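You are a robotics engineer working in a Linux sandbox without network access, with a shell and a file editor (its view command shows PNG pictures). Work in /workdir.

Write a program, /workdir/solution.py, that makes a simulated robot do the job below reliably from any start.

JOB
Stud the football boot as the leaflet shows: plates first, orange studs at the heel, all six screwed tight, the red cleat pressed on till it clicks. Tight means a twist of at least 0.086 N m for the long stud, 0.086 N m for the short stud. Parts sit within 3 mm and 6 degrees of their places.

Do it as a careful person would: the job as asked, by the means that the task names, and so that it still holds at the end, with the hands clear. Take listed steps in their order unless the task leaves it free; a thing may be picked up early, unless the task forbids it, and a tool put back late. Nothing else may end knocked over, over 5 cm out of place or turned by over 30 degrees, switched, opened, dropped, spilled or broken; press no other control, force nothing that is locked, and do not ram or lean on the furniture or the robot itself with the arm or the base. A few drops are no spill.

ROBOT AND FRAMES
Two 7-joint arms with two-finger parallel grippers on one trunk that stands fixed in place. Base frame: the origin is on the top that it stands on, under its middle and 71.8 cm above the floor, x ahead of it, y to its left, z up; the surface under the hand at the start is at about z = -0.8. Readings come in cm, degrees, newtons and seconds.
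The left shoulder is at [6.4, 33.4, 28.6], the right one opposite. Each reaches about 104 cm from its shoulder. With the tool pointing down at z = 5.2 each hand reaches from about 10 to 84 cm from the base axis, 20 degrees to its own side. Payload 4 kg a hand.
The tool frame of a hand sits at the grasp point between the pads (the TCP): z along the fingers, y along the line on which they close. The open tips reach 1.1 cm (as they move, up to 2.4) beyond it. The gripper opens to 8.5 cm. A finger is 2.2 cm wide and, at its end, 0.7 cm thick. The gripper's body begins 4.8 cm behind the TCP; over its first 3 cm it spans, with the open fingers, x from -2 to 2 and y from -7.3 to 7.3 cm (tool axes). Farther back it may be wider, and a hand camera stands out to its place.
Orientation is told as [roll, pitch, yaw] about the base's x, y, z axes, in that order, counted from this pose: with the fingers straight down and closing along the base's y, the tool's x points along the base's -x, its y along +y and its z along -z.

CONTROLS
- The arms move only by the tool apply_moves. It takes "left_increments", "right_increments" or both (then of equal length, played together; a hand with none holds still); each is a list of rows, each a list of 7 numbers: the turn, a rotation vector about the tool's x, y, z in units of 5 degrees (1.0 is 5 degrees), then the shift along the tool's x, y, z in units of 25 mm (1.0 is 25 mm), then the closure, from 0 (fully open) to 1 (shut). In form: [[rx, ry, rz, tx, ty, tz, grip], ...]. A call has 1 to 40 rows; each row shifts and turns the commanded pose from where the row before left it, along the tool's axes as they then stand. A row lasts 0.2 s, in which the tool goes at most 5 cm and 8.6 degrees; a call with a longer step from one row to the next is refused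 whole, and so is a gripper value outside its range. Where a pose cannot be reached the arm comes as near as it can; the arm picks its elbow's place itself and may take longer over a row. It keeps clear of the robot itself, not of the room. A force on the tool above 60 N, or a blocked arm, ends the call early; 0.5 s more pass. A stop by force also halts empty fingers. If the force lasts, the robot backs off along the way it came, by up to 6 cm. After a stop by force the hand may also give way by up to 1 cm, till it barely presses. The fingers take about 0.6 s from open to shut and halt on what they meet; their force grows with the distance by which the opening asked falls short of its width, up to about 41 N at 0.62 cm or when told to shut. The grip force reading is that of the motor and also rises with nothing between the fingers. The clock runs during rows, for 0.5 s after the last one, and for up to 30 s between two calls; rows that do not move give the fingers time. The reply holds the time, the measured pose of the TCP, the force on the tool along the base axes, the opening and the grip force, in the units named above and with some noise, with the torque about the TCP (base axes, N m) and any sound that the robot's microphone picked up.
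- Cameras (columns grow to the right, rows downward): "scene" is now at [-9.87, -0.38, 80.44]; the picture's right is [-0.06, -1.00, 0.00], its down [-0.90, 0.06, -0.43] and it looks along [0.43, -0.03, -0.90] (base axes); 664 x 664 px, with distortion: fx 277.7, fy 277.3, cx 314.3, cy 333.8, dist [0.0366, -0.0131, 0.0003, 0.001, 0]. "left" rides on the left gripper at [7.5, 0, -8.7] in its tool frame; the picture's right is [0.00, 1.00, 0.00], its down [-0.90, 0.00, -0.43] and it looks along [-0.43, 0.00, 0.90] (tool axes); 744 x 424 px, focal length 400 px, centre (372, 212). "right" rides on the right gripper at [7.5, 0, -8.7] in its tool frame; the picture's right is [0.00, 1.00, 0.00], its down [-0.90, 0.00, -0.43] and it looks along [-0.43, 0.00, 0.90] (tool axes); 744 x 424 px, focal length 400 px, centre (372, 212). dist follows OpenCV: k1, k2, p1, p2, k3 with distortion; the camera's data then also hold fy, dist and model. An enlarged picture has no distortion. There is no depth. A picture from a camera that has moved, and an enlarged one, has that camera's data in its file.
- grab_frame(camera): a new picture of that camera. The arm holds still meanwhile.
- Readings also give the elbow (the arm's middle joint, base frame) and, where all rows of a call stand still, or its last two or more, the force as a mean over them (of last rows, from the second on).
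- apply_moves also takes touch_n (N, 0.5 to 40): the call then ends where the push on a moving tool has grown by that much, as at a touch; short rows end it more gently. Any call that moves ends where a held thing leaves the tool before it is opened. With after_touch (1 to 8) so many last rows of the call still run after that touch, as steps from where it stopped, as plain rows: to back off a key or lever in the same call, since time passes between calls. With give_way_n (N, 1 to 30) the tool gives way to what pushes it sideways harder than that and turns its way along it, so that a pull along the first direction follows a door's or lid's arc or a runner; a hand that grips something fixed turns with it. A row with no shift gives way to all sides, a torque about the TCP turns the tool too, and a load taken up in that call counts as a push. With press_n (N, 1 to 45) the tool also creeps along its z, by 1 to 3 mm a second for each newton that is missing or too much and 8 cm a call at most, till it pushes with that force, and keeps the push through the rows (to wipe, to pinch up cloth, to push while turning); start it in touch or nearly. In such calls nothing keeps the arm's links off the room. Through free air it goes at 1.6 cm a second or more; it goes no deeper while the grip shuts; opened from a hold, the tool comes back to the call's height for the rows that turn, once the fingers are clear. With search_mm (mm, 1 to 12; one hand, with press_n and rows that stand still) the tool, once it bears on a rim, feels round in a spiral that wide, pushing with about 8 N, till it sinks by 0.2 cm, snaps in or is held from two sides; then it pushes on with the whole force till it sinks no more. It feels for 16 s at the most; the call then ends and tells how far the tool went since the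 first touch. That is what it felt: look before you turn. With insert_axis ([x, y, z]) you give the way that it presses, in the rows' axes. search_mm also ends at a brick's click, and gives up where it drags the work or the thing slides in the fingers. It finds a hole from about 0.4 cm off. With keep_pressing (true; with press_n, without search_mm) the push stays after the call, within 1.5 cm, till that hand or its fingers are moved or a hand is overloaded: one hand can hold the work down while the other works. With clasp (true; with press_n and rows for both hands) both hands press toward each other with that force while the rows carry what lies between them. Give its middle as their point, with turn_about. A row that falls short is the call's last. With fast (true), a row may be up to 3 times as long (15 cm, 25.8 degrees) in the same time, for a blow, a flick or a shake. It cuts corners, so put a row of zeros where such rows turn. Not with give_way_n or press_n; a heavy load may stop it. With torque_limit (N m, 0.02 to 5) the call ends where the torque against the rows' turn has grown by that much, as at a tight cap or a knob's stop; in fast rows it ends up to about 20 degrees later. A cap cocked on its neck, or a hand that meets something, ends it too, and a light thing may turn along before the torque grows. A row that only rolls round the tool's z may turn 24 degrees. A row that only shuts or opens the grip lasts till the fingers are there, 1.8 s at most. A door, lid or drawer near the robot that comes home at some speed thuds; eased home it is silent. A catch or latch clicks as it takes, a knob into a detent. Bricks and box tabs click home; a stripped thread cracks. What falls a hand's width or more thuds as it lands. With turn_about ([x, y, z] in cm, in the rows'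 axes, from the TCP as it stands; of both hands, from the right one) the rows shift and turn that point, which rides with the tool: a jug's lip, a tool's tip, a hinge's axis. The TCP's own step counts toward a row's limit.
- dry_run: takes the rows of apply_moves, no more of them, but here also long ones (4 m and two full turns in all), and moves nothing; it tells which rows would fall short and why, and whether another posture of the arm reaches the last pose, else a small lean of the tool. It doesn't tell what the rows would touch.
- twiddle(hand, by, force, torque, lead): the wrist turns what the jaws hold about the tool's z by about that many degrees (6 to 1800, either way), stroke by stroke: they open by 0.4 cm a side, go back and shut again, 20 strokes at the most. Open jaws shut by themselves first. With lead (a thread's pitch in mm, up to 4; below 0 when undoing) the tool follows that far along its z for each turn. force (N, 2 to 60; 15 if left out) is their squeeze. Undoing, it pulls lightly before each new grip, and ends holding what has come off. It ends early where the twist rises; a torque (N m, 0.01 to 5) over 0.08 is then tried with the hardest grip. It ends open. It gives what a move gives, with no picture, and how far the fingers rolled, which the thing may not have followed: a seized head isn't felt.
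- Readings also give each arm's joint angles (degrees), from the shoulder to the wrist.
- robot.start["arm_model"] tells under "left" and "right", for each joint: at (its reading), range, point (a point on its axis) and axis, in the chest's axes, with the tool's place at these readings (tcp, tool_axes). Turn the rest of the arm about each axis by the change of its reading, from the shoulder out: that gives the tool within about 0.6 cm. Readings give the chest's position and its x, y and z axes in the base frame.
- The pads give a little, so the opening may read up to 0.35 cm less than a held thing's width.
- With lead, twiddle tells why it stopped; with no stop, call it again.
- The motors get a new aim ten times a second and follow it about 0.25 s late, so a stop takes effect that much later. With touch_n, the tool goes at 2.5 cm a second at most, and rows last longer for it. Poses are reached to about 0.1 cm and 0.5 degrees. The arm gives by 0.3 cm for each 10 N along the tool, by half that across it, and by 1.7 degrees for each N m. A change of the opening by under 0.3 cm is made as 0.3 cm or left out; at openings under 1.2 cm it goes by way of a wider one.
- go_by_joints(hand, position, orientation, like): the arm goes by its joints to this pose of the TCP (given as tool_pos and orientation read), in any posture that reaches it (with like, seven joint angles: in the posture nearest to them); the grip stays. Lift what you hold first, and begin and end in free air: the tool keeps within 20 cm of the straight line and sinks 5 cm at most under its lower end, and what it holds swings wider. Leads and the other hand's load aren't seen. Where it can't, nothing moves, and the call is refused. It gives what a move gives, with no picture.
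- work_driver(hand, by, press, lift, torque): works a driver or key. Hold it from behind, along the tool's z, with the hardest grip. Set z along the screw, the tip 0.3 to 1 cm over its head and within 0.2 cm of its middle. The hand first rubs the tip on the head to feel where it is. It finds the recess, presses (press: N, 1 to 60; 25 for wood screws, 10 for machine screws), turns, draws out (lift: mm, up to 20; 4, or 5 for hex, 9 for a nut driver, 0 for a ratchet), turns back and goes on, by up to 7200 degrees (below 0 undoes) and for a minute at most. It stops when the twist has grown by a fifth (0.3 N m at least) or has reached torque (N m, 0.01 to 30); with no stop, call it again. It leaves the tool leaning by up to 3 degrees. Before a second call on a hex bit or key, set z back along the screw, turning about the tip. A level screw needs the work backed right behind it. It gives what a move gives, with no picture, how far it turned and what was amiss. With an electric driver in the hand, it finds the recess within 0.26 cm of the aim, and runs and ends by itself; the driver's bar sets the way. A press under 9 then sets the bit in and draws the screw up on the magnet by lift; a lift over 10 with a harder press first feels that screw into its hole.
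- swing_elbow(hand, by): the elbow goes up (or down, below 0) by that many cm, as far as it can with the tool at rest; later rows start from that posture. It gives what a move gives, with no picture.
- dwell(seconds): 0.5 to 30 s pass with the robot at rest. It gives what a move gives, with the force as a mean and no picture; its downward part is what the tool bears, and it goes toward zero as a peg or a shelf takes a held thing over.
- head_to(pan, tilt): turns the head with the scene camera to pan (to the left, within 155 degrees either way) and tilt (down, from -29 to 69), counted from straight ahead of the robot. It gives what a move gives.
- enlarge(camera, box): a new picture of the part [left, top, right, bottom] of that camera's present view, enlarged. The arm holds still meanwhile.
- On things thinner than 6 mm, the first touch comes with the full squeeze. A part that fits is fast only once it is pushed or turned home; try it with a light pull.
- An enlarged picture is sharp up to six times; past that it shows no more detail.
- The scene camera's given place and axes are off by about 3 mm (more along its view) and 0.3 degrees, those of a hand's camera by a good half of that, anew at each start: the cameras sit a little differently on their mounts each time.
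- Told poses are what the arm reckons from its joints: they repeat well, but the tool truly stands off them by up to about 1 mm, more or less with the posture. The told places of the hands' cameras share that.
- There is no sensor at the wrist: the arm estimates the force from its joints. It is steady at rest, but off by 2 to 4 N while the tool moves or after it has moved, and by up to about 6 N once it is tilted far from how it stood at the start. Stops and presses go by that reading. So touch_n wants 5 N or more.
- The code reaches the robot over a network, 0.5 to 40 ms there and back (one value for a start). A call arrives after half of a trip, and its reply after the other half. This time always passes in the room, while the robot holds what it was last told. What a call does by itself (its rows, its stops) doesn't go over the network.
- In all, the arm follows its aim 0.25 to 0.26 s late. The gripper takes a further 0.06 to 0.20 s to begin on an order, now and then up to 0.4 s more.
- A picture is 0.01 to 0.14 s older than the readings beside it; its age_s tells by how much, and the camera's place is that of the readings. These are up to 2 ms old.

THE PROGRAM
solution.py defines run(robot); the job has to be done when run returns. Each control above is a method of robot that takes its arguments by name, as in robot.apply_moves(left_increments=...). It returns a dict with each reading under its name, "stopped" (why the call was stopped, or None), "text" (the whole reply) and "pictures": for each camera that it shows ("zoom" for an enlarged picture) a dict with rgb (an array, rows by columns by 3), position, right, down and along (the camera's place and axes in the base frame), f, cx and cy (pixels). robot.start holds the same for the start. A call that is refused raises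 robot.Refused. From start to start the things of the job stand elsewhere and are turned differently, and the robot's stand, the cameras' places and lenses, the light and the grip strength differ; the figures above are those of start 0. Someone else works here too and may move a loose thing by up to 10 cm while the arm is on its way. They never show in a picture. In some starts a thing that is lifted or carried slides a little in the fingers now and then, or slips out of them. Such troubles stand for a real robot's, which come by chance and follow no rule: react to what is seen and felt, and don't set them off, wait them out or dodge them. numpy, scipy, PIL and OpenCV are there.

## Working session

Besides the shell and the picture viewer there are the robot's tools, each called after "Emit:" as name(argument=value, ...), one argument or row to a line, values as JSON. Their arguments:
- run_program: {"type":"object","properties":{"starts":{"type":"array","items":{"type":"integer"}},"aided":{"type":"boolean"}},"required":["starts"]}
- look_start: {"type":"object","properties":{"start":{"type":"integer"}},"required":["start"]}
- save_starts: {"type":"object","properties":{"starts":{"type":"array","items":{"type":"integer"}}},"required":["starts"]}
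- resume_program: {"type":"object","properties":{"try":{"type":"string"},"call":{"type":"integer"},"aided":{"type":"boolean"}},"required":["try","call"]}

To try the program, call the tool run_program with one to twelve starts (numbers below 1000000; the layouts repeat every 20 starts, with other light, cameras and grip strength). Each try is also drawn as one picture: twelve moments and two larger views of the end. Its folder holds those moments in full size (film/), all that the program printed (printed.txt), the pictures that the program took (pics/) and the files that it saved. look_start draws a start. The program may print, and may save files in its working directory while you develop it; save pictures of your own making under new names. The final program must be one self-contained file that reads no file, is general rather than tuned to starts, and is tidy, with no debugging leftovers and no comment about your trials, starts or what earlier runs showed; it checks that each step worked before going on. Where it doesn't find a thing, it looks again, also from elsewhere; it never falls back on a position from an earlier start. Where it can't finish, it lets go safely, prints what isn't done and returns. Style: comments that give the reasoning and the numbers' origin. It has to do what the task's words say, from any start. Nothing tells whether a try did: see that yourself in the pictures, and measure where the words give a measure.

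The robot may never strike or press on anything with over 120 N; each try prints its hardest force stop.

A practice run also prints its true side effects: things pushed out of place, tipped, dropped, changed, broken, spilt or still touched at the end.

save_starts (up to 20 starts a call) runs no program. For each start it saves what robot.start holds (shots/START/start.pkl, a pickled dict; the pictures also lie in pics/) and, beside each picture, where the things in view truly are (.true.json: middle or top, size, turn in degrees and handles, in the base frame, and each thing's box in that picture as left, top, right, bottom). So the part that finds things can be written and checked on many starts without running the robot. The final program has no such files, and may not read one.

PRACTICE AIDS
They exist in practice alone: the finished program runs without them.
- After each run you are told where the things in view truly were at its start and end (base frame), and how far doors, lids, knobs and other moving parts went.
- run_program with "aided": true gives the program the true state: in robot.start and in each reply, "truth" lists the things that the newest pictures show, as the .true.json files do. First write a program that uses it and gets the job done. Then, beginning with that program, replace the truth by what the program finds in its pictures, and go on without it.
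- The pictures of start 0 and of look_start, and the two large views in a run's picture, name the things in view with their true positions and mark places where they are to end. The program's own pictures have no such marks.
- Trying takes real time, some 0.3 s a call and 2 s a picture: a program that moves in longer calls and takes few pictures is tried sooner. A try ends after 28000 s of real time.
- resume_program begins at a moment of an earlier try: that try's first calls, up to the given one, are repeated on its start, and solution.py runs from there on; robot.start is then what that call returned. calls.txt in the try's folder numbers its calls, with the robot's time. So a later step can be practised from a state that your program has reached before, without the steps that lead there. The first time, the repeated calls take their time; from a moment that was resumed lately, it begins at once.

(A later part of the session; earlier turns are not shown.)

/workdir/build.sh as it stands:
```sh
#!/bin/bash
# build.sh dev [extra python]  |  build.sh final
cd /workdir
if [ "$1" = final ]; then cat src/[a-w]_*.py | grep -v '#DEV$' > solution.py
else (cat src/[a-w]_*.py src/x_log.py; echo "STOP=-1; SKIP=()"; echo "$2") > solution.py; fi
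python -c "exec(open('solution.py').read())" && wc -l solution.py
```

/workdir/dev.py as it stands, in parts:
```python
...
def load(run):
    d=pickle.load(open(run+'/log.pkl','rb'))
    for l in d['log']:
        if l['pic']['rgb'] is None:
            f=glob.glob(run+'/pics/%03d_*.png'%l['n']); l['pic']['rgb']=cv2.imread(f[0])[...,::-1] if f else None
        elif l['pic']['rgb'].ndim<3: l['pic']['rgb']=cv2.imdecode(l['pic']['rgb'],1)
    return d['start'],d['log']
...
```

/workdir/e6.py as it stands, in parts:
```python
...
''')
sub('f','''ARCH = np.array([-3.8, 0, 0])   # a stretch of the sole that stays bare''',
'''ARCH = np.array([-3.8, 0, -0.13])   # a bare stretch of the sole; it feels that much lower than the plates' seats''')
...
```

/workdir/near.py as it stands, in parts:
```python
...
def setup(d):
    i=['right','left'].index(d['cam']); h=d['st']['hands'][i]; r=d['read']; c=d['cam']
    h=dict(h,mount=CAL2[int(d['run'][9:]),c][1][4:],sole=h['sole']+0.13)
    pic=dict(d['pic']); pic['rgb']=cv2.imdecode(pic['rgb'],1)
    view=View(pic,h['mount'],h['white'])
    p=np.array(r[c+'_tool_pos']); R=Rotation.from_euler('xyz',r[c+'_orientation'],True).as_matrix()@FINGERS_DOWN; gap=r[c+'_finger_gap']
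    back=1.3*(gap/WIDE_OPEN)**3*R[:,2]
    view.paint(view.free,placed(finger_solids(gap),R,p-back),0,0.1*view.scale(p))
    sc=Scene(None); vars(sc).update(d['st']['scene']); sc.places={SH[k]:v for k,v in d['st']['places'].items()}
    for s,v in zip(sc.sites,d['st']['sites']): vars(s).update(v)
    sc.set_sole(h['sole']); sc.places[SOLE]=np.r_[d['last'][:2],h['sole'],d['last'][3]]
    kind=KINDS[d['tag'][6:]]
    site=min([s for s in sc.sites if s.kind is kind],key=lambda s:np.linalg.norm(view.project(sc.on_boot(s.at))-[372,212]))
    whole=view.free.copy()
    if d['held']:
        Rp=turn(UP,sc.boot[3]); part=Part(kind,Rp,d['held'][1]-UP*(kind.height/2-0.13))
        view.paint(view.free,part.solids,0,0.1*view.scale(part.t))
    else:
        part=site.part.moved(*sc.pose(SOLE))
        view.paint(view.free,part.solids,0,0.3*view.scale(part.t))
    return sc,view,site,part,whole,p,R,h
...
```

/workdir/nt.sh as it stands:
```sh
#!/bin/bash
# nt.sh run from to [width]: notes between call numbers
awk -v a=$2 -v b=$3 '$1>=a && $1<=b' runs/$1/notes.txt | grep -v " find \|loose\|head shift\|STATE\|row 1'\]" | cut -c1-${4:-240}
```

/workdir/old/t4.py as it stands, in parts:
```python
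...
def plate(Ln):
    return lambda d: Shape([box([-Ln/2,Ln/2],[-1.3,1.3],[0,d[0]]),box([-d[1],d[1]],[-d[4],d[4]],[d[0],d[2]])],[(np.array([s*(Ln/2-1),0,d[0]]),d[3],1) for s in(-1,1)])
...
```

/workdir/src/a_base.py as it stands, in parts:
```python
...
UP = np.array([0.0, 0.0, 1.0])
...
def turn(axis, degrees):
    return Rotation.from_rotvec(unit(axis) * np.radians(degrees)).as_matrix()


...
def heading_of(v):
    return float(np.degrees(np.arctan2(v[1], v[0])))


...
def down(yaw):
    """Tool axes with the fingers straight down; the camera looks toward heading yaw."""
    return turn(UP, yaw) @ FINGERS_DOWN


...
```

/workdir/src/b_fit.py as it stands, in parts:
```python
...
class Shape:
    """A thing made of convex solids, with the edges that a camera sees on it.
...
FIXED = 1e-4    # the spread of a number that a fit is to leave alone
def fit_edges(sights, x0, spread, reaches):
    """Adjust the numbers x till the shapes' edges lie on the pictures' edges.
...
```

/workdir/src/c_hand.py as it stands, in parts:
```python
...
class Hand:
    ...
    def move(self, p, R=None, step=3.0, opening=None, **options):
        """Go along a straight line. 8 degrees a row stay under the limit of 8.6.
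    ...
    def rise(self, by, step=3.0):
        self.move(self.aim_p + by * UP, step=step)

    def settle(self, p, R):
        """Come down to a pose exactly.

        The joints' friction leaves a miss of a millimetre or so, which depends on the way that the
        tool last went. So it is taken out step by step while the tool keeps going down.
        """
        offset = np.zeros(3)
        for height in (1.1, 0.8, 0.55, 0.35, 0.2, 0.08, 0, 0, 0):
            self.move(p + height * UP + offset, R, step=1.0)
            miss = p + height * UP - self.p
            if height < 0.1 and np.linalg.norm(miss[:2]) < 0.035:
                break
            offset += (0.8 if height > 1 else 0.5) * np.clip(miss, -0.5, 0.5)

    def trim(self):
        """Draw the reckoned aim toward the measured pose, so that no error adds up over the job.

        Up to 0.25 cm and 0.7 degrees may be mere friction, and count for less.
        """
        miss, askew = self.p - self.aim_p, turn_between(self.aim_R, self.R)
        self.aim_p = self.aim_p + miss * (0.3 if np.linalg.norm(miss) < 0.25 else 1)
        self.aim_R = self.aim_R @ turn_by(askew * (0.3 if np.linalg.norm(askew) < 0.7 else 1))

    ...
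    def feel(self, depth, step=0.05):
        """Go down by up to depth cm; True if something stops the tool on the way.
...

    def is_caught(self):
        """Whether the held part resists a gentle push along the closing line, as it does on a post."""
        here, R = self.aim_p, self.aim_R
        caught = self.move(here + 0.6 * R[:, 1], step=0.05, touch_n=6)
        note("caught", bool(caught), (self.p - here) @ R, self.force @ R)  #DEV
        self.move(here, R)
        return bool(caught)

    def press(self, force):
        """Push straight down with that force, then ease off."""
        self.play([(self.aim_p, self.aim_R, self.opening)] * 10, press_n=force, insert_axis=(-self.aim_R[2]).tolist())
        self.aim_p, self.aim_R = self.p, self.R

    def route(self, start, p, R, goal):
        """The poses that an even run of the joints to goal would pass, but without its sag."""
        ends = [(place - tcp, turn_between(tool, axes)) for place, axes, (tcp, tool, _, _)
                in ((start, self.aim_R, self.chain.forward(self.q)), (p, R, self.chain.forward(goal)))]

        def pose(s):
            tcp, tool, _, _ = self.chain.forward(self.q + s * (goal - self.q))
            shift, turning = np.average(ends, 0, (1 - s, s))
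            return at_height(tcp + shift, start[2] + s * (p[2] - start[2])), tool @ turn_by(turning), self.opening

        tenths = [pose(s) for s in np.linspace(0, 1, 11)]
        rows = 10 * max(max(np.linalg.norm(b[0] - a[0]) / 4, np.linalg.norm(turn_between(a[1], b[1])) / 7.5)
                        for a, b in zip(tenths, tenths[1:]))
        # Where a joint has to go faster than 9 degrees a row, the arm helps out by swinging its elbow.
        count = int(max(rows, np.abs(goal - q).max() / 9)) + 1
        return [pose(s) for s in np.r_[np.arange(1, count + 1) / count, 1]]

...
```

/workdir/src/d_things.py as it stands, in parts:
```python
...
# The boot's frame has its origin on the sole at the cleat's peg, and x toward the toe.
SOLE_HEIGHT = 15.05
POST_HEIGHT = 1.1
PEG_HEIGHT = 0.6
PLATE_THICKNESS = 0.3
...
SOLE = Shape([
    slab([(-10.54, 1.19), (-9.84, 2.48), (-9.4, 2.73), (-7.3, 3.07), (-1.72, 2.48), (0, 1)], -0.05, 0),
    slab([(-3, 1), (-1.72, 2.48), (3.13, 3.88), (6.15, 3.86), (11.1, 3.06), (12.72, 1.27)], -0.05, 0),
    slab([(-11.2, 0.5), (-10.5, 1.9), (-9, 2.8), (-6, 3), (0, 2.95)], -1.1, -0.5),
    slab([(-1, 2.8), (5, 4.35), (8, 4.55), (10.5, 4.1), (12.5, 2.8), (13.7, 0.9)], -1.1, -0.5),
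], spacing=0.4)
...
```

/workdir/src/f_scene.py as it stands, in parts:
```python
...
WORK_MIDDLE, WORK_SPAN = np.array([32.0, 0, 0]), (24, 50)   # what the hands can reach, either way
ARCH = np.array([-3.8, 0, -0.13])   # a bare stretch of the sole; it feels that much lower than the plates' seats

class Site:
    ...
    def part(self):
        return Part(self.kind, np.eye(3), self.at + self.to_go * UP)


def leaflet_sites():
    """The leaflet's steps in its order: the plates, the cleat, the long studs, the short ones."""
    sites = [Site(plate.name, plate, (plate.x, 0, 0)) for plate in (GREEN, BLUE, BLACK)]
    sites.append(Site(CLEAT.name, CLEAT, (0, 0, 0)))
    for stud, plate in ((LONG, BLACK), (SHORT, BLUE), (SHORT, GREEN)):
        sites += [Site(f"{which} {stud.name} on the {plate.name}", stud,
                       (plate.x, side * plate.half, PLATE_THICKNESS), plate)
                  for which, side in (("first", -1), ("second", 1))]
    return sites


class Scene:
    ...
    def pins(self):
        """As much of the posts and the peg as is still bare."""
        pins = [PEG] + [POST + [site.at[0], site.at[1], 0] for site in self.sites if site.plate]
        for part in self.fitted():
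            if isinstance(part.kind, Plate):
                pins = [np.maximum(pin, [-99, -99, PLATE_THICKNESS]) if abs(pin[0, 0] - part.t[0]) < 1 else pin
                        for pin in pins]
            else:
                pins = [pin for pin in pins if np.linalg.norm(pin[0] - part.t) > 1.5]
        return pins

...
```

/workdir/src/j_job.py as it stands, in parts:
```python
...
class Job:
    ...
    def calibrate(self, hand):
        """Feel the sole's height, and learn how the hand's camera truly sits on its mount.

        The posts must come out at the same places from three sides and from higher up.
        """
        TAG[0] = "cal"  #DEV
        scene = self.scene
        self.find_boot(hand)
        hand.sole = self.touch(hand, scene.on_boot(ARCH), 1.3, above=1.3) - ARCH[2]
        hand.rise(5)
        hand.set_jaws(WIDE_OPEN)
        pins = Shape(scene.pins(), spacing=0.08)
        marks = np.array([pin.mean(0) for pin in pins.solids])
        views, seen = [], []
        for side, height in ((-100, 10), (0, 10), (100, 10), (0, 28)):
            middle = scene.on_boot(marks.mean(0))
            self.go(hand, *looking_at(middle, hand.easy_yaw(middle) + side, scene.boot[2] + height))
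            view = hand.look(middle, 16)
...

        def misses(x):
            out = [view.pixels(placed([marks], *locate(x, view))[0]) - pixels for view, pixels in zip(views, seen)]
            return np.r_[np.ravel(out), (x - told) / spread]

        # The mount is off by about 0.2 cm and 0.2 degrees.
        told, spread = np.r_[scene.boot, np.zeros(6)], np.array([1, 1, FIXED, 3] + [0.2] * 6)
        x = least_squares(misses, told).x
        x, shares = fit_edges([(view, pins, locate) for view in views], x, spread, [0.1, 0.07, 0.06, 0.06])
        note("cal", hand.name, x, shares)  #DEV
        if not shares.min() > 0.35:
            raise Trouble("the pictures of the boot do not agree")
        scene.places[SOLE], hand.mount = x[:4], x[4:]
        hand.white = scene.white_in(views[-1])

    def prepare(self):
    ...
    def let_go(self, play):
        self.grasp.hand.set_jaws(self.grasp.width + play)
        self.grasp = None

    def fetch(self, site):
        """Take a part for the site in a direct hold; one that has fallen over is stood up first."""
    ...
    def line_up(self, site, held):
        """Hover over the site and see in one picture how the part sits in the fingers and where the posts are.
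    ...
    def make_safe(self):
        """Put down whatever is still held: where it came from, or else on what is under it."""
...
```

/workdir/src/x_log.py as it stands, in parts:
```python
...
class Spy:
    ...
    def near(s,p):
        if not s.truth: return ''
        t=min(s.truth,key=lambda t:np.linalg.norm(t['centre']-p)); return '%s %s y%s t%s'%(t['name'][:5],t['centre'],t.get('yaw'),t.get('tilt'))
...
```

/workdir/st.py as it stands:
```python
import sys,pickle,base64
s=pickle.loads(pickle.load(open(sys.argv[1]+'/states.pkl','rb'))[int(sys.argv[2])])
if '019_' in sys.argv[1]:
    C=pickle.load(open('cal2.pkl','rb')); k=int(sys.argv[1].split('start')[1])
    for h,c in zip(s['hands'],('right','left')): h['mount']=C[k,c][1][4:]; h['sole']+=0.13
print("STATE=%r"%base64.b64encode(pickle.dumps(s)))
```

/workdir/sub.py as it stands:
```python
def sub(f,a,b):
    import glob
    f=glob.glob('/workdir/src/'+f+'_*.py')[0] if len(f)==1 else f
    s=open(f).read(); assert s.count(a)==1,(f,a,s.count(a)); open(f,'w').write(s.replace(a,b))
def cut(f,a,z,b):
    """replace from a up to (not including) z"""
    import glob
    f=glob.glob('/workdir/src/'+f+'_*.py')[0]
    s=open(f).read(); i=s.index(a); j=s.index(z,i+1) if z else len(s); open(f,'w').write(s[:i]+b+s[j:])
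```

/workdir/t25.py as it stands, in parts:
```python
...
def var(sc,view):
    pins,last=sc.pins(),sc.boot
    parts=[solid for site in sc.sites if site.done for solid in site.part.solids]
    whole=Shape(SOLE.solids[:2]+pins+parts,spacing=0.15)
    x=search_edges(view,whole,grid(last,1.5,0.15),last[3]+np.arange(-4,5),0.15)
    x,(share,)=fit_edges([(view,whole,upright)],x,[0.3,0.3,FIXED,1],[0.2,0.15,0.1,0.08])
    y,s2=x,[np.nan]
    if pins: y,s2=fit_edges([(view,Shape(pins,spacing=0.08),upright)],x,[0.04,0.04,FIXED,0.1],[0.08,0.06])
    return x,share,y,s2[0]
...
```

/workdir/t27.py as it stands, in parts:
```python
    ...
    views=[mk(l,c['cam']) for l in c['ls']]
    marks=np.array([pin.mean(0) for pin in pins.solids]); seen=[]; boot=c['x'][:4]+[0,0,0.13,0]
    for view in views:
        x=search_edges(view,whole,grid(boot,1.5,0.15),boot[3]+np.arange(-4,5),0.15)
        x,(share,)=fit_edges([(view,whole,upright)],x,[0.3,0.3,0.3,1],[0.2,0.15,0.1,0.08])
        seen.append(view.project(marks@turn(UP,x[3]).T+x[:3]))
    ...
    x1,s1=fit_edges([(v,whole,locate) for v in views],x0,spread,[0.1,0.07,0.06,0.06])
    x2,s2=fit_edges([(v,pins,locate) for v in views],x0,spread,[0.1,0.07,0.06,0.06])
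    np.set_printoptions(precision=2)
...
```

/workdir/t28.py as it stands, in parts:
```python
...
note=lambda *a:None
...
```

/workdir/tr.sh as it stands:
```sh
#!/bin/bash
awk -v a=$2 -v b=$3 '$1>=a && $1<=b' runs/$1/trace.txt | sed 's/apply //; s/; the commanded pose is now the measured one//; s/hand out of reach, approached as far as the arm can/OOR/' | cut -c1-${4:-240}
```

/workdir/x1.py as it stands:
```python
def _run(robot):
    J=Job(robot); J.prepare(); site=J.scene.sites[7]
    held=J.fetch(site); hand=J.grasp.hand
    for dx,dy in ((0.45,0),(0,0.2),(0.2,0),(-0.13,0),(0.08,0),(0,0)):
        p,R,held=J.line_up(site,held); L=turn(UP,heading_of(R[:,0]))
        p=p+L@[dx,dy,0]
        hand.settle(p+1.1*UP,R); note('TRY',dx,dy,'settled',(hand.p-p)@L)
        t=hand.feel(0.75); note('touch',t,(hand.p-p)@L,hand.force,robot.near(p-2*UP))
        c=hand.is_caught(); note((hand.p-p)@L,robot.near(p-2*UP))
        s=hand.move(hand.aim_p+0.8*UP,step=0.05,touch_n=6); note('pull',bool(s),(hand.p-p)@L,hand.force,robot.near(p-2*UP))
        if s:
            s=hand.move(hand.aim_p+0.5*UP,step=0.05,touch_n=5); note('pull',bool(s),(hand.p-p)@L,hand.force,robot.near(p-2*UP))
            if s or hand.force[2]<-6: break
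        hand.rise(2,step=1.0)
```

```bash
cd /workdir && python - <<'EOF'
from sub import *
sub('c','np.abs(goal - q).max()','np.abs(goal - self.q).max()')
EOF
cat lint.py | head -30; ./build.sh final; python lint.py; ./build.sh dev "$(python st.py runs/019_start0 488; cat x1.py)"
```

```text
import ast,builtins,symtable,sys
src=open('solution.py').read(); top=symtable.symtable(src,'s','exec'); G={s.get_name() for s in top.get_symbols() if s.is_assigned() or s.is_imported() or s.is_namespace()}
def walk(t):
    for s in t.get_symbols():
        if s.is_global() and s.is_referenced() and s.get_name() not in G and not hasattr(builtins,s.get_name()): print('undefined',s.get_name(),'in',t.get_name())
    for c in t.get_children(): walk(c)
walk(top)
T=ast.parse(src); st=set();ld=set()
for n in ast.walk(T):
    if isinstance(n,ast.Attribute): (st if isinstance(n.ctx,ast.Store) else ld).add(n.attr)
    if isinstance(n,ast.Name): (st if isinstance(n.ctx,ast.Store) else ld).add(n.id)
    if isinstance(n,(ast.FunctionDef,ast.ClassDef)): st.add(n.name)
print('unused',sorted(st-ld-{'_','__init__','run','__getattr__'}))
print('long lines',[i+1 for i,l in enumerate(src.split('\n')) if len(l)>120 and '#DEV' not in l][:12])
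1893 solution.py
unused ['is_caught']
long lines [781]
2006 solution.py
```

Emit:
resume_program(
  try="019_start0",
  call=488,
  aided=true,
)

```text
start 0: the program ran to its end; ended at 1054 s after 116 calls; force stops 0; side effects: boot stud ball a is still touched; picture: runs/024_start0/film.png
truly, at the start (base frame, cm): football boot middle [24.5, 0.4, 7.2], turned -93.0 degrees; black stud plate middle [27.9, 19.7, 1.7], turned -85.0 degrees; blue stud plate middle [32.1, 28.2, 1.7], turned -85.0 degrees; green stud plate middle [22.2, 27.3, 1.7], turned -85.0 degrees; long stud middle [31.8, -38.3, 0.2], turned -147.0 degrees; long stud middle [39.3, -16.7, 1.0], turned 30.0 degrees; short stud middle [29.4, -23.5, 0.7], turned 149.0 degrees; short stud middle [38.2, -29.5, 0.7], turned -85.0 degrees; short stud middle [25.2, -18.6, 0.7], turned -85.0 degrees; short stud middle [33.1, -22.3, 0.7], turned -43.0 degrees; centre cleat middle [38.9, -25.7, 0.8], turned 40.0 degrees; football boot leaflet middle [55.2, -23.8, 12.4], turned -85.0 degrees; sticker middle [37.0, 4.0, -0.8], turned -75.0 degrees
truly, at the end (base frame, cm): football boot middle [24.4, 0.4, 7.2], turned -93.0 degrees; black stud plate middle [28.0, 19.7, 1.7], turned -85.0 degrees; blue stud plate middle [24.3, -2.8, 14.7], turned -93.0 degrees; green stud plate middle [25.9, 22.7, 0.5], turned -87.0 degrees; long stud middle [31.8, -38.3, 0.2], turned -147.0 degrees; long stud middle [39.3, -16.7, 1.0], turned 30.0 degrees; short stud middle [27.2, -3.0, 18.9], turned 123.0 degrees; short stud middle [38.2, -29.5, 0.7], turned -85.0 degrees; short stud middle [25.2, -18.6, 0.7], turned -85.0 degrees; short stud middle [21.5, -2.7, 15.3], turned -70.0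 degrees; centre cleat middle [24.5, 1.6, 15.0], turned -36.0 degrees; sticker middle [37.0, 4.0, -0.8], turned -75.0 degrees; boot stud board middle [31.7, -24.1, -0.4], turned -85.0 degrees; stud plate board middle [27.5, 23.7, 0.2], turned -85.0 degrees; lamp head middle [65.0, 46.0, 33.5], turned to 0.1 degrees (shut 0.0, open 30.0); football boot leaflet middle [55.2, -23.8, 12.4], turned -85.0 degrees
truly, parts that move: lamp head turns from 0 (shut) to 30 (open) degrees: 0.1 at the start, 0.1 to 0.1 on the way, 0.1 at the end; lamp switch turns from 0 (shut) to 60 (open) degrees: 60 at the start, 60 to 60 on the way, 60 at the end; right desk drawer slides from 0 (shut) to 260 (open) mm: 0 at the start, 0 to 0 on the way, 0 at the end
clock 1054.2 real 243 cpu 7
```

```bash
cd /workdir && ./nt.sh 024_start0 0 9999 200
```

```text
500 891s [((1.74), 1), ((0.69), 172), ((0.46), 56), ((0.46), 51)]
500 891s short stud [ 29.47 -23.41 0.88] 0.0 0.83 0.86
500 891s grasp right [ 29.64 -23.37 2.78] [-0.17 -0.04 -0.98] [ 0.95 0.25 -0.17] 18.63 2.7 {'lean': -10, 'direct': True, 't': ([-0.18, 0. , 2.65]), 'worth': 19.0} ((0.2689422288653675), (2.63234060819
504 900s near [ 29.48 -23.42 0.89] [ 0.01 -0.01 0.02] 0.85 0.93
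512 910s closed [ 0.02 -0.01 0.03] 1.81
516 916s in hand [ 0.05 0.01 -0.01] [26.87 -2.94 18.86] 0.77 0.76 1.81 short [26.8, -2.9, 18.6] y131.0 t0
516 916s pin [ 24.51 1.56 14.34 266.81] [ 0.13 0.01 0. -0.14] [-0.03 0.01 0. -0.08] 0.84
525 925s TRY 0.45 0 settled [ 0.04 -0.01 1.14]
526 929s touch False [0.03 0.02 0.52] [-0.9 1.4 8.1] short [27.5, -3.0, 15.8] y127.0 t28
527 932s caught False [ 0.07 0.68 -0.12] [-0.98 -0.43 -7.75]
528 933s [0.02 0.03 0.41] short [27.6, -3.0, 15.8] y123.0 t36
529 937s pull False [0.05 0.03 1.16] [-0.6 2.4 -0.4] short [27.6, -3.0, 16.5] y123.0 t36
532 940s in hand [-0.07 -0.02 0.01] [26.91 -3. 18.95] 0.5 0.09 1.81 short [27.1, -3.0, 18.9] y123.0 t36
532 940s pin [ 24.51 1.58 14.34 266.78] [ 0. 0.02 0. -0.04] [-0.04 0.01 0. -0.07] 0.86
541 949s TRY 0 0.2 settled [0.04 0.04 1.1 ]
542 953s touch False [ 0.05 -0. 0.59] [-1.8 1.4 2.9] short [27.3, -2.8, 16.1] y124.0 t33
543 957s caught False [ 0.09 0.66 -0.05] [-2.31 0.08 -5.08]
544 958s [0.04 0.02 0.38] short [27.2, -2.8, 16.1] y124.0 t24
545 962s pull False [0.02 0.04 1.04] [-0.3 2.7 -0.7] short [27.2, -2.8, 16.7] y124.0 t24
548 964s in hand [-0. 0.01 -0. ] [26.96 -2.99 18.93] 0.58 0.23 1.81 short [27.2, -3.0, 19.2] y124.0 t24
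548 964s pin [ 24.5 1.57 14.34 266.76] [-0.01 -0.01 0. -0.02] [-0.03 0.01 0. -0.08] 0.87
557 974s TRY 0.2 0 settled [-0.01 0.04 1.16]
558 978s touch False [-0.03 0.04 0.44] [-1.7 2.1 -0.1] short [27.3, -3.0, 16.1] y123.0 t24
559 981s caught False [ 0.03 0.55 -0.1 ] [-2.11 -2.18 0.27]
560 982s [-0.03 0.03 0.41] short [27.3, -3.0, 16.1] y123.0 t24
561 986s pull False [0. 0.06 1.21] [-0.6 1.6 0.1] short [27.4, -3.0, 16.9] y123.0 t24
564 988s in hand [ 0.02 -0. -0. ] [27.02 -2.98 19.06] 0.56 0.23 1.81 short [27.2, -3.0, 19.4] y123.0 t24
564 988s pin [ 24.5 1.56 14.34 266.8 ] [ 0. -0.01 0. 0.04] [-0.04 0.01 0. -0.07] 0.86
570 994s TRY -0.13 0 settled [0.02 0.02 1.19]
571 998s touch False [ 0.02 -0.01 0.49] [-1.2 2.6 2.7] short [27.0, -3.0, 16.2] y123.0 t24
572 1002s caught False [ 0.06 0.61 -0.07] [-2.2 -3.46 1.91]
573 1004s [0.03 0. 0.45] short [27.0, -3.0, 16.1] y123.0 t23
574 1008s pull False [ 0.04 -0.02 1.21] [-2.1 1.9 -1. ] short [27.0, -3.0, 16.9] y123.0 t23
577 1011s in hand [-0.03 0.01 0. ] [26.91 -3.04 19.02] 0.61 0.24 1.81 short [27.1, -3.0, 19.3] y123.0 t23
577 1011s pin [ 24.48 1.56 14.34 266.8 ] [-0.02 0. 0. -0.01] [-0.04 0.01 0. -0.07] 0.84
583 1017s TRY 0.08 0 settled [0.03 0. 1.23]
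584 1021s touch False [-0.06 -0.07 0.39] [-0.3 2. -1.1] short [27.2, -3.1, 16.1] y124.0 t23
585 1024s caught False [0. 0.59 0.03] [-0.76 -1.55 1.35]
586 1025s [-0.03 -0.02 0.37] short [27.2, -3.0, 16.1] y124.0 t23
587 1029s pull False [-0.01 0.01 1.2 ] [-1.5 2.9 -2.4] short [27.2, -3.0, 16.9] y124.0 t23
590 1032s in hand [ 0. 0.01 -0. ] [26.95 -3.02 18.97] 0.59 0.24 1.81 short [27.2, -3.0, 19.3] y124.0 t23
590 1032s pin [ 24.52 1.57 14.34 266.79] [ 0.05 0.01 0. -0. ] [-0.04 0.02 -0. -0.09] 0.82
599 1040s TRY 0 0 settled [0.02 0.06 1.17]
600 1044s touch False [-0. -0.01 0.44] [ 0.3 1.2 -1.3] short [27.2, -3.0, 16.1] y124.0 t23
601 1048s caught False [0.09 0.65 0.02] [-0.02 -0.98 1.93]
602 1049s [-0.03 -0.04 0.37] short [27.2, -3.0, 16.1] y124.0 t23
603 1053s pull False [0.02 0.03 1.16] [-0.6 2.5 -2.7] short [27.2, -3.0, 16.8] y123.0 t23
```

```bash
cd /workdir && cat > e9.py <<'EOF'
from sub import *
sub('f','''ARCH = np.array([-3.8, 0, -0.13])   # a bare stretch of the sole; it feels that much lower than the plates' seats''',
'''ARCH = np.array([-3.8, 0, 0])   # a stretch of the sole that stays bare''')
sub('j','above=1.3) - ARCH[2]\n','above=1.3)\n')
sub('d','SOLE_HEIGHT = 15.05\n','SOLE_HEIGHT = 14.93\nSEAT = 0.12     # plates and cleat sit this much above the bare sole\n')
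sub('f','(plate.x, 0, 0))','(plate.x, 0, SEAT))')
sub('f','CLEAT, (0, 0, 0))','CLEAT, (0, 0, SEAT))')
sub('f','side * plate.half, PLATE_THICKNESS)','side * plate.half, SEAT + PLATE_THICKNESS)')
sub('f','''                pins = [np.maximum(pin, [-99, -99, PLATE_THICKNESS]) if abs(pin[0, 0] - part.t[0]) < 1 else pin
                        for pin in pins]''','''                foot = [-np.inf, -np.inf, SEAT + PLATE_THICKNESS]
                pins = [np.maximum(pin, foot) if abs(pin[0, 0] - part.t[0]) < 1 else pin for pin in pins]''')
sub('near.py',",sole=h['sole']+0.13","")
sub('near.py',"(kind.height/2-0.13)","kind.height/2")
sub('t27.py',"+[0,0,0.13,0]","")
sub('t27.py',"[0.3,0.3,0.3,1]","[0.3,0.3,FIXED,1]")
sub('st.py',"; h['sole']+=0.13","")
EOF
python e9.py; python t27.py | cut -c1-5,80-; python t28.py
cat > x1.py <<'EOF'
def _run(robot):
    J=Job(robot); J.prepare(); site=J.scene.sites[7]; J.scene.table+=0.12
    for dx,dy in ((0,0.2),(0.16,0),(-0.1,0),(0,0)):
        held=J.fetch(site); hand=J.grasp.hand
        p,R,held=J.line_up(site,held); L=turn(UP,heading_of(R[:,0]))
        p=p+L@[dx,dy,0]
        hand.settle(p+1.0*UP,R); note('TRY',dx,dy,'settled',(hand.p-p)@L)
        t=hand.feel(0.65); note('touch',t,(hand.p-p)@L,hand.force,robot.near(p-2*UP))
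        c=hand.is_caught(); note((hand.p-p)@L,robot.near(p-2*UP))
        s=hand.move(hand.aim_p+0.8*UP,step=0.05,touch_n=6); note('pull',bool(s),(hand.p-p)@L,hand.force,robot.near(p-2*UP))
        if s:
            s=hand.move(hand.aim_p+0.5*UP,step=0.05,touch_n=5); note('pull',bool(s),(hand.p-p)@L,hand.force,robot.near(p-2*UP))
            if s or hand.force[2]<-6: break
        J.make_safe()
EOF
sed -i "s/; J.scene.table+=0.12//" x1.py; python - <<'EOF'
from sub import *
sub('st.py',"    for h,c in","    s['scene']['table']+=0.12\n    for i in (1,2,3): s['places'][i][2]+=0.12\n    for h,c in")
EOF
./build.sh dev "$(python st.py runs/019_start0 488; cat x1.py)"
```

```text
0 r [ [-0.05 -0.22  0.12 -0.04  0.04  0.02] 0.73 [0.78 0.8  0.74 0.83]
0 l [ [-0.14 -0.    0.1  -0.25 -0.04 -0.02] 0.65 [0.74 0.72 0.79 0.77]
1 r [ [-0.14 -0.03  0.1  -0.16 -0.   -0.06] 0.75 [0.76 0.75 0.74 0.84]
1 l [ [-0.09  0.18  0.19  0.23 -0.17  0.12] 0.69 [0.7  0.77 0.82 0.83]
3 r [ [ 0.1  -0.17  0.25 -0.16 -0.01 -0.03] 0.79 [0.86 0.86 0.75 0.89]
3 l [ [-0.12 -0.   -0.15 -0.08 -0.04 -0.07] 0.68 [0.76 0.78 0.81 0.81]
5 r [ [ 0.1  -0.19  0.2   0.12 -0.14  0.14] 0.76 [0.78 0.88 0.77 0.87]
5 l [ [ 0.04  0.08 -0.03 -0.26 -0.14  0.11] 0.7 [0.7  0.82 0.81 0.79]
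11 r ] [ 0.19 -0.16  0.2  -0.15  0.03 -0.  ] 0.75 [0.83 0.85 0.76 0.86]
11 l ] [ 0.03  0.06 -0.19  0.03  0.03 -0.05] 0.65 [0.72 0.78 0.8  0.79]
14 r ] [ 0.07 -0.02  0.29 -0.13 -0.15  0.01] 0.69 [0.74 0.7  0.7  0.78]
14 l ] [ 0.06  0.17  0.26 -0.04 -0.25  0.12] 0.68 [0.71 0.77 0.76 0.75]
18 r ] [-0.13 -0.19  0.09  0.01  0.16 -0.14] 0.72 [0.44 0.5  0.44 0.55]
18 l ] [-0.06  0.05  0.17  0.03  0.16 -0.17] 0.64 [0.64 0.63 0.75 0.68]
19 r ] [-0.05  0.12  0.1  -0.06 -0.05 -0.05] 0.78 [0.84 0.83 0.79 0.87]
19 l ] [-0.24  0.23 -0.11 -0.04  0.03  0.01] 0.65 [0.68 0.72 0.79 0.78]
fit-guess xy | fit err xyz | post err xy | total xy | total with guess xy | share
green plate 7
[-0.05  0.01 -0.09  0.02  0.01 -0.18  0.04  0.09 -0.02  0.13 -0.05  0.83]
[0.05 0.02 0.09 0.02 0.05 0.12 0.06 0.07 0.06 0.07 0.08 0.06]
blue plate 8
[-0.01 -0.   -0.03  0.02 -0.01 -0.03 -0.01  0.02  0.02  0.02  0.03  0.92]
[0.03 0.02 0.05 0.06 0.06 0.06 0.08 0.05 0.07 0.04 0.05 0.07]
black plate 7
[-0.01  0.01 -0.03 -0.01 -0.04 -0.02 -0.04  0.01 -0.01 -0.01 -0.02  0.81]
[0.02 0.03 0.05 0.04 0.04 0.08 0.04 0.09 0.03 0.09 0.05 0.05]
red cleat 7
[-0.03 -0.02 -0.02 -0.   -0.07  0.04 -0.02 -0.04  0.02 -0.    0.    0.76]
[0.02 0.02 0.04 0.03 0.13 0.03 0.04 0.05 0.06 0.05 0.06 0.02]
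long stud 12
[ 0.01 -0.   -0.04  0.01 -0.11  0.02 -0.02 -0.04  0.03 -0.03  0.03  0.83]
[0.05 0.02 0.1  0.03 0.07 0.06 0.05 0.07 0.05 0.04 0.05 0.03]
short stud 25
[-0.04 -0.01 -0.02  0.02 -0.09  0.   -0.01 -0.05  0.01  0.01  0.03  0.8 ]
[0.06 0.02 0.09 0.04 0.07 0.08 0.05 0.07 0.04 0.07 0.05 0.05]
2007 solution.py
```

Emit:
resume_program(
  try="019_start0",
  call=488,
  aided=true,
)

```text
start 0: the program ran to its end; ended at 939 s after 45 calls; force stops 0; side effects: boot stud ball a is still touched; picture: runs/025_start0/film.png
truly, at the start (base frame, cm): football boot middle [24.5, 0.4, 7.2], turned -93.0 degrees; black stud plate middle [27.9, 19.7, 1.7], turned -85.0 degrees; blue stud plate middle [32.1, 28.2, 1.7], turned -85.0 degrees; green stud plate middle [22.2, 27.3, 1.7], turned -85.0 degrees; long stud middle [31.8, -38.3, 0.2], turned -147.0 degrees; long stud middle [39.3, -16.7, 1.0], turned 30.0 degrees; short stud middle [29.4, -23.5, 0.7], turned 149.0 degrees; short stud middle [38.2, -29.5, 0.7], turned -85.0 degrees; short stud middle [25.2, -18.6, 0.7], turned -85.0 degrees; short stud middle [33.1, -22.3, 0.7], turned -43.0 degrees; centre cleat middle [38.9, -25.7, 0.8], turned 40.0 degrees; football boot leaflet middle [55.2, -23.8, 12.4], turned -85.0 degrees; sticker middle [37.0, 4.0, -0.8], turned -75.0 degrees
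truly, at the end (base frame, cm): football boot middle [24.4, 0.4, 7.2], turned -93.0 degrees; black stud plate middle [28.0, 19.7, 1.7], turned -85.0 degrees; blue stud plate middle [24.3, -2.8, 14.7], turned -93.0 degrees; green stud plate middle [25.9, 22.7, 0.5], turned -87.0 degrees; long stud middle [31.8, -38.3, 0.2], turned -147.0 degrees; long stud middle [39.3, -16.7, 1.0], turned 30.0 degrees; short stud middle [27.0, -3.0, 15.8], turned 123.0 degrees; short stud middle [38.2, -29.5, 0.7], turned -85.0 degrees; short stud middle [25.2, -18.6, 0.7], turned -85.0 degrees; short stud middle [21.6, -2.7, 15.3], turned -71.0 degrees; centre cleat middle [24.5, 1.6, 15.0], turned -36.0 degrees; sticker middle [37.0, 4.0, -0.8], turned -75.0 degrees; boot stud board middle [31.7, -24.1, -0.4], turned -85.0 degrees; stud plate board middle [27.5, 23.7, 0.2], turned -85.0 degrees; lamp head middle [65.0, 46.0, 33.5], turned to 0.1 degrees (shut 0.0, open 30.0); football boot leaflet middle [55.2, -23.8, 12.4], turned -85.0 degrees
truly, parts that move: lamp head turns from 0 (shut) to 30 (open) degrees: 0.1 at the start, 0.1 to 0.1 on the way, 0.1 at the end; lamp switch turns from 0 (shut) to 60 (open) degrees: 60 at the start, 60 to 60 on the way, 60 at the end; right desk drawer slides from 0 (shut) to 260 (open) mm: 0 at the start, 0 to 0 on the way, 0 at the end
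clock 938.9 real 97 cpu 6
```

```bash
cd /workdir && ./nt.sh 025_start0 0 9999 150 | grep -v "grasp\|\[(("
```

```text
500 891s short stud [ 29.49 -23.42 0.81] 0.0 0.91 0.88
504 900s near [ 29.49 -23.43 0.81] [-0. -0.01 0. ] 0.9 0.94
515 913s closed [-0.02 -0.07 0.06] 1.81
519 919s in hand [ 0.02 0.02 -0. ] [26.84 -2.94 18.88] 0.78 0.76 1.81 short [26.8, -2.9, 18.8] y131.0 t0
519 919s pin [ 24.44 1.54 14.21 267.02] [ 0.06 -0.01 -0. 0.06] [-0.05 0.01 0. -0.1 ] 0.83
528 928s TRY 0 0.2 settled [ 0. -0.06 1.07]
529 931s touch False [0.04 0.01 0.62] [-0.7 2.3 2.1] short [26.9, -2.8, 16.0] y131.0 t2
530 934s caught True [0.01 0.2 0.04] [-0.15 -2.18 1.55]
531 935s [-0. -0.18 0.31] short [27.0, -3.0, 15.8] y124.0 t0
532 937s pull True [-0.01 -0.19 0.32] [-0.5 -0.9 -1.6] short [27.0, -3.0, 15.8] y123.0 t0
533 939s pull True [-0.01 -0.17 0.32] [-0.7 -1.4 -1.1] short [27.0, -3.0, 15.8] y123.0 t0
```

```bash
cd /workdir && ./tr.sh 025_start0 505 540 230 | sed 's/ q \[[^]]*\]//'; python - <<'EOF'
import pickle,numpy as np
np.set_printoptions(precision=2,suppress=True)
print(pickle.load(open('/workdir/cal2.pkl','rb'))[18,'right'])
EOF
```

```text
505 901.0 r 3  [29.71,-23.37,5.6] [0.0,-10.2,-165.5] F [-1.6,0.4,-2.6] T 0.03 g 2.72 0.0 short [29.4,-23.5,0.7] y149.0 t0 
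506 901.9 r 2  [29.61,-23.35,5.33] [0.0,-10.2,-165.5] F [-2.1,1.4,-2.9] T 0.09 g 2.72 0.0 short [29.4,-23.5,0.7] y149.0 t0 
507 902.8 r 2  [29.63,-23.4,5.09] [0.0,-10.2,-165.5] F [-1.3,1.2,-2.5] T 0.02 g 2.72 0.0 short [29.4,-23.5,0.7] y149.0 t0 
508 903.8 r 2  [29.63,-23.37,4.87] [0.0,-10.2,-165.5] F [-1.8,1.3,-2.4] T 0.01 g 2.72 0.0 short [29.4,-23.5,0.7] y149.0 t0 
509 904.7 r 2  [29.69,-23.39,4.72] [0.0,-10.2,-165.5] F [-1.9,2.1,-1.9] T 0.13 g 2.72 0.1 short [29.4,-23.5,0.7] y149.0 t0 
510 905.7 r 2  [29.62,-23.36,4.57] [0.0,-10.2,-165.5] F [-1.6,1.8,-2.4] T 0.18 g 2.72 0.0 short [29.4,-23.5,0.7] y149.0 t0 
511 906.6 r 2  [29.62,-23.38,4.47] [0.0,-10.2,-165.5] F [-2.2,2.0,-2.1] T 0.2 g 2.72 0.0 short [29.4,-23.5,0.7] y149.0 t0 
512 907.5 r 2  [29.72,-23.35,4.59] [0.0,-10.2,-165.5] F [-2.0,1.9,-1.2] T 0.13 g 2.72 0.1 short [29.4,-23.5,0.7] y149.0 t0 
513 908.5 r 2  [29.62,-23.47,4.45] [0.0,-10.2,-165.5] F [-2.3,1.6,-0.4] T 0.24 g 2.72 0.1 short [29.4,-23.5,0.7] y149.0 t0 
514 911.6 r 13 {'touch_n': 5} [29.7,-23.42,2.77] [0.0,-10.2,-165.5] F [-1.1,1.1,-1.2] T 0.05 g 2.72 0.0 short [29.4,-23.5,0.7] y149.0 t0 
515 912.8 r 2  [29.64,-23.46,2.78] [0.2,-9.8,-165.5] F [-0.5,1.1,-1.0] T 0.03 g 1.81 40.9 short [29.5,-23.5,0.7] y149.0 t0 
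516 914.9 r 8 {'touch_n': 12} [29.63,-23.45,4.25] [0.2,-9.7,-165.5] F [-0.8,-0.2,-0.8] T -0.01 g 1.81 40.5 short [29.5,-23.5,2.2] y149.0 t0 
517 916.9 r 7  [29.64,-23.42,20.87] [-0.1,-10.0,-165.5] F [-0.4,2.2,-1.8] T 0.06 g 1.81 40.9 short [29.5,-23.5,18.8] y149.0 t0 
518 918.9 r 7  [26.97,-2.94,20.85] [-0.2,-9.9,176.9] F [-1.0,2.0,-0.1] T 0.06 g 1.81 40.5 short [26.8,-2.9,18.8] y131.0 t0 
519 enlarge right hover short stud
520 920.3 r 3  [27.08,-2.79,19.42] [-0.1,-9.9,176.9] F [-1.9,1.8,-0.3] T 0.12 g 1.81 41.4 short [26.9,-2.8,17.4] y131.0 t0 
521 921.2 r 2  [27.0,-2.78,19.2] [-0.1,-9.9,177.0] F [-2.1,2.0,0.0] T 0.12 g 1.81 41.1 short [26.9,-2.8,17.1] y131.0 t0 
522 922.1 r 2  [27.02,-2.77,18.96] [-0.1,-9.9,176.9] F [-2.3,3.0,-0.6] T 0.1 g 1.81 41.2 short [26.9,-2.8,16.9] y131.0 t0 
523 923.1 r 2  [27.02,-2.86,18.73] [-0.1,-9.9,176.9] F [-1.8,3.1,-0.4] T 0.15 g 1.81 41.1 short [26.9,-2.9,16.6] y131.0 t0 
524 924.0 r 2  [27.03,-2.76,18.52] [-0.1,-9.9,177.0] F [-1.6,2.7,0.0] T 0.19 g 1.81 41.1 short [26.9,-2.7,16.4] y131.0 t0 
525 925.0 r 2  [27.14,-2.74,18.41] [-0.1,-9.9,176.9] F [-2.0,2.6,-0.4] T 0.19 g 1.81 40.7 short [27.0,-2.7,16.3] y131.0 t0 
526 925.9 r 2  [27.06,-2.86,18.31] [-0.1,-9.9,177.0] F [-2.3,2.7,-0.8] T 0.13 g 1.81 40.6 short [26.9,-2.8,16.2] y131.0 t0 
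527 926.9 r 2  [27.03,-2.73,18.3] [-0.1,-9.9,177.0] F [-1.9,2.7,-0.9] T 0.13 g 1.81 40.3 short [26.9,-2.7,16.2] y131.0 t0 
528 927.8 r 2  [27.05,-2.85,18.42] [-0.1,-9.9,176.9] F [-1.0,2.7,-1.3] T 0.16 g 1.81 40.3 short [26.9,-2.9,16.3] y131.0 t0 
529 931.1 r 14 {'touch_n': 5} [27.09,-2.78,17.97] [-0.1,-9.9,176.9] F [-0.7,2.3,2.1] T 0.11 g 1.81 40.8 short [26.9,-2.8,16.0] y131.0 t2 
530 934.0 r 14 {'touch_n': 6} [27.04,-2.98,17.66] [-0.1,-10.0,177.0] F [-0.3,2.2,-1.5] T 0.16 g 1.76 41.1 short [27.0,-3.0,15.8] y125.0 t0 ['touch']
531 935.0 r 2  [27.04,-2.97,17.66] [0.0,-10.0,176.9] F [0.0,-1.6,-3.1] T 0.19 g 1.76 41.0 short [27.0,-3.0,15.8] y124.0 t0 
532 937.0 r 18 {'touch_n': 6} [27.03,-2.97,17.67] [0.1,-10.0,176.9] F [-0.5,-0.9,-1.6] T 0.22 g 1.76 40.8 short [27.0,-3.0,15.8] y123.0 t0 ['touch']
533 938.9 r 12 {'touch_n': 5} [27.03,-2.95,17.67] [0.5,-10.0,176.9] F [-0.7,-1.4,-1.1] T 0.19 g 1.76 40.3 short [27.0,-3.0,15.8] y123.0 t0 ['touch']
(array([ 26.36,   8.22,  14.32, 270.11,  -0.1 ,  -0.21,   0.42,   0.1 ,
         0.07,   0.12]), array([ 26.34,   8.21,  14.32, 270.67,  -0.13,  -0.19,   0.09,   0.01,
         0.16,  -0.14]))
```

```bash
cd /workdir && cat > e10.py <<'EOF'
from sub import *
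cut('c','''        The joints' friction leaves a miss''','''    def trim''','''        The joints' friction leaves a miss of a millimetre or so, half of it by chance and half by the way
        that the tool last went. So its mean is taken out over some steps that all go down.
        """
        offset = np.zeros(3)
        for height, gain in ((1.1, 0.7), (0.75, 0.4), (0.45, 0.3), (0.2, 0.25), (0, 0)):
            self.move(p + height * UP + offset, R, step=1.0)
            offset += gain * np.clip(p + height * UP - self.p, -0.5, 0.5)

''')
cut('c','''    def is_caught''','''    def press''','''    def is_caught(self):
        """Whether the held part resists a gentle push along the closing line, as it does on its post.

        One that stands on the post's rim drops on as it passes over.
        """
        here = self.aim_p
        return any(self.move(here + way * self.aim_R[:, 1], step=0.05, touch_n=6) for way in (0.45, -0.45, 0))

''')
sub('j','''        x, shares = fit_edges([(view, pins, locate) for view in views], x, spread, [0.1, 0.07, 0.06, 0.06])
''','''        for shape in (Shape(SOLE.solids[:2] + pins.solids), pins):
            x, shares = fit_edges([(view, shape, locate) for view in views], x, spread, [0.1, 0.07, 0.06, 0.06])
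''')
sub('t27.py',"(v,pins,locate) for v in views],x0","(v,pins,locate) for v in views],x1")
EOF
python e10.py; python t27.py | cut -c1-5,80- | grep "^18\|^0"; grep "STATE fit\|SITE" runs/019_start3/notes.txt | head -12 | tail -4
cat > x1.py <<'EOF'
def _run(robot):
    J=Job(robot); J.prepare(); sites=J.scene.sites[4:]
    for dx,dy in ((0.1,0),(-0.1,0),(0.18,0),(-0.18,0),(0,-0.25),(0.14,0.1),(-0.14,-0.1),(0,0)):
        if not sites: break
        site=sites[0]
        held=J.fetch(site); hand=J.grasp.hand
        p,R,held=J.line_up(site,held); L=turn(UP,heading_of(R[:,0]))
        hand.settle(p+L@[dx,dy,0]+1.0*UP,R); note('TRY',dx,dy,'settled',(hand.p-p)@L)
        t=hand.feel(0.7); note('touch',t,(hand.p-p)@L,hand.force,robot.near(p-2*UP))
        c=hand.is_caught(); note('caught',c,(hand.p-p)@L,robot.near(p-2*UP))
        s=hand.move(hand.aim_p+0.8*UP,step=0.05,touch_n=6); note('pull',bool(s),(hand.p-p)@L,hand.force,robot.near(p-2*UP))
        if s: J.let_go(0.65); site.filled=True; hand.rise(2.5,step=1.0); sites.pop(0)
        J.make_safe()
EOF
```

```text
0 r [ [-0.05 -0.22  0.13 -0.04  0.04  0.28] 0.73 [0.76 0.79 0.73 0.84]
0 l [ [-0.14 -0.    0.1  -0.25 -0.03  0.04] 0.65 [0.74 0.71 0.79 0.78]
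18 r ] [-0.09 -0.27  0.38  0.04  0.07  0.06] 0.72 [0.78 0.81 0.71 0.85]
18 l ] [-0.06  0.05  0.17  0.02  0.17  0.05] 0.64 [0.61 0.65 0.76 0.7 ]
216 376s SITE first long stud on the black plate
216 376s STATE fit
335 596s SITE second long stud on the black plate
335 596s STATE fit
```

```bash
cd /workdir && ./build.sh dev "$(python st.py runs/019_start3 216; cat x1.py)"
```

```text
2004 solution.py
```

Emit:
resume_program(
  try="019_start3",
  call=216,
  aided=true,
)

```text
start 3: the program ran to its end; ended at 1019 s after 366 calls; force stops 0; side effects: none; picture: runs/026_start3/film.png
truly, at the start (base frame, cm): football boot middle [20.4, 4.6, 7.5], turned -92.0 degrees; black stud plate middle [23.4, 22.9, 2.0], turned -88.0 degrees; blue stud plate middle [28.2, 31.0, 2.0], turned -88.0 degrees; green stud plate middle [18.2, 30.7, 2.0], turned -88.0 degrees; long stud middle [21.6, -30.5, 1.2], turned 52.0 degrees; long stud middle [30.6, -14.9, 1.2], turned -88.0 degrees; short stud middle [23.2, -25.3, 1.0], turned 136.0 degrees; short stud middle [30.3, -30.2, 1.0], turned -159.0 degrees; short stud middle [21.5, -14.7, 1.0], turned -14.0 degrees; short stud middle [26.1, -20.2, 1.0], turned -146.0 degrees; centre cleat middle [33.8, -20.5, 1.0], turned -77.0 degrees; football boot leaflet middle [47.4, -18.1, 12.7], turned -90.0 degrees; right insole middle [57.0, 18.6, 0.0], turned 8.0 degrees; left insole middle [56.5, 19.5, -0.4], turned 10.0 degrees; insole ball middle [66.0, 20.1, 0.0], turned to -0.0 degrees (shut -50.0, open 65.0); insole ball middle [65.5, 20.9, -0.4], turned to -0.0 degrees (shut -50.0, open 65.0)
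truly, at the end (base frame, cm): football boot middle [20.4, 4.6, 7.5], turned -92.0 degrees; black stud plate middle [20.7, 13.4, 15.0], turned -92.0 degrees; blue stud plate middle [20.3, 1.4, 15.0], turned -92.0 degrees; green stud plate middle [20.2, -4.1, 15.0], turned -92.0 degrees; long stud middle [21.6, -30.7, 1.2], turned 50.0 degrees; long stud middle [30.8, -14.9, 1.2], turned -47.0 degrees; short stud middle [23.4, -25.5, 1.0], turned 135.0 degrees; short stud middle [30.4, -30.6, 1.0], turned -160.0 degrees; short stud middle [21.9, -14.9, 1.0], turned -15.0 degrees; short stud middle [26.4, -20.4, 1.0], turned -147.0 degrees; centre cleat middle [20.4, 5.8, 15.2], turned 131.0 degrees; boot stud board middle [25.0, -21.4, -0.2], turned -90.0 degrees; football boot leaflet middle [47.4, -18.1, 12.7], turned -90.0 degrees; sticker middle [31.6, 6.6, -0.6], turned -79.0 degrees; lamp head middle [61.9, 47.0, 33.8], turned to 0.1 degrees (shut 0.0, open 30.0); right desk drawer middle [2.4, -20.3, -10.0], slid to 0.0 (shut 0.0, open 26.0)
truly, parts that move: insole ball turns from -50 (shut) to 65 (open) degrees: -0 at the start, -0 to -0 on the way, -0 at the end; insole ball turns from -50 (shut) to 65 (open) degrees: -0 at the start, -0 to -0 on the way, -0 at the end; lamp head turns from 0 (shut) to 30 (open) degrees: 0.1 at the start, 0.1 to 0.1 on the way, 0.1 at the end; insole ball turns from -50 (shut) to 65 (open) degrees: -0 at the start, -0 to -0 on the way, -0 at the end; left desk drawer slides from 0 (shut) to 260 (open) mm: 0 at the start, 0 to 0 on the way, 0 at the end; right desk drawer slides from 0 (shut) to 260 (open) mm: 0 at the start, 0 to 0 on the way, 0 at the end; lamp switch turns from 0 (shut) to 60 (open) degrees: 60 at the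 start, 60 to 60 on the way, 60 at the end
clock 1018.6 real 831 cpu 30
```

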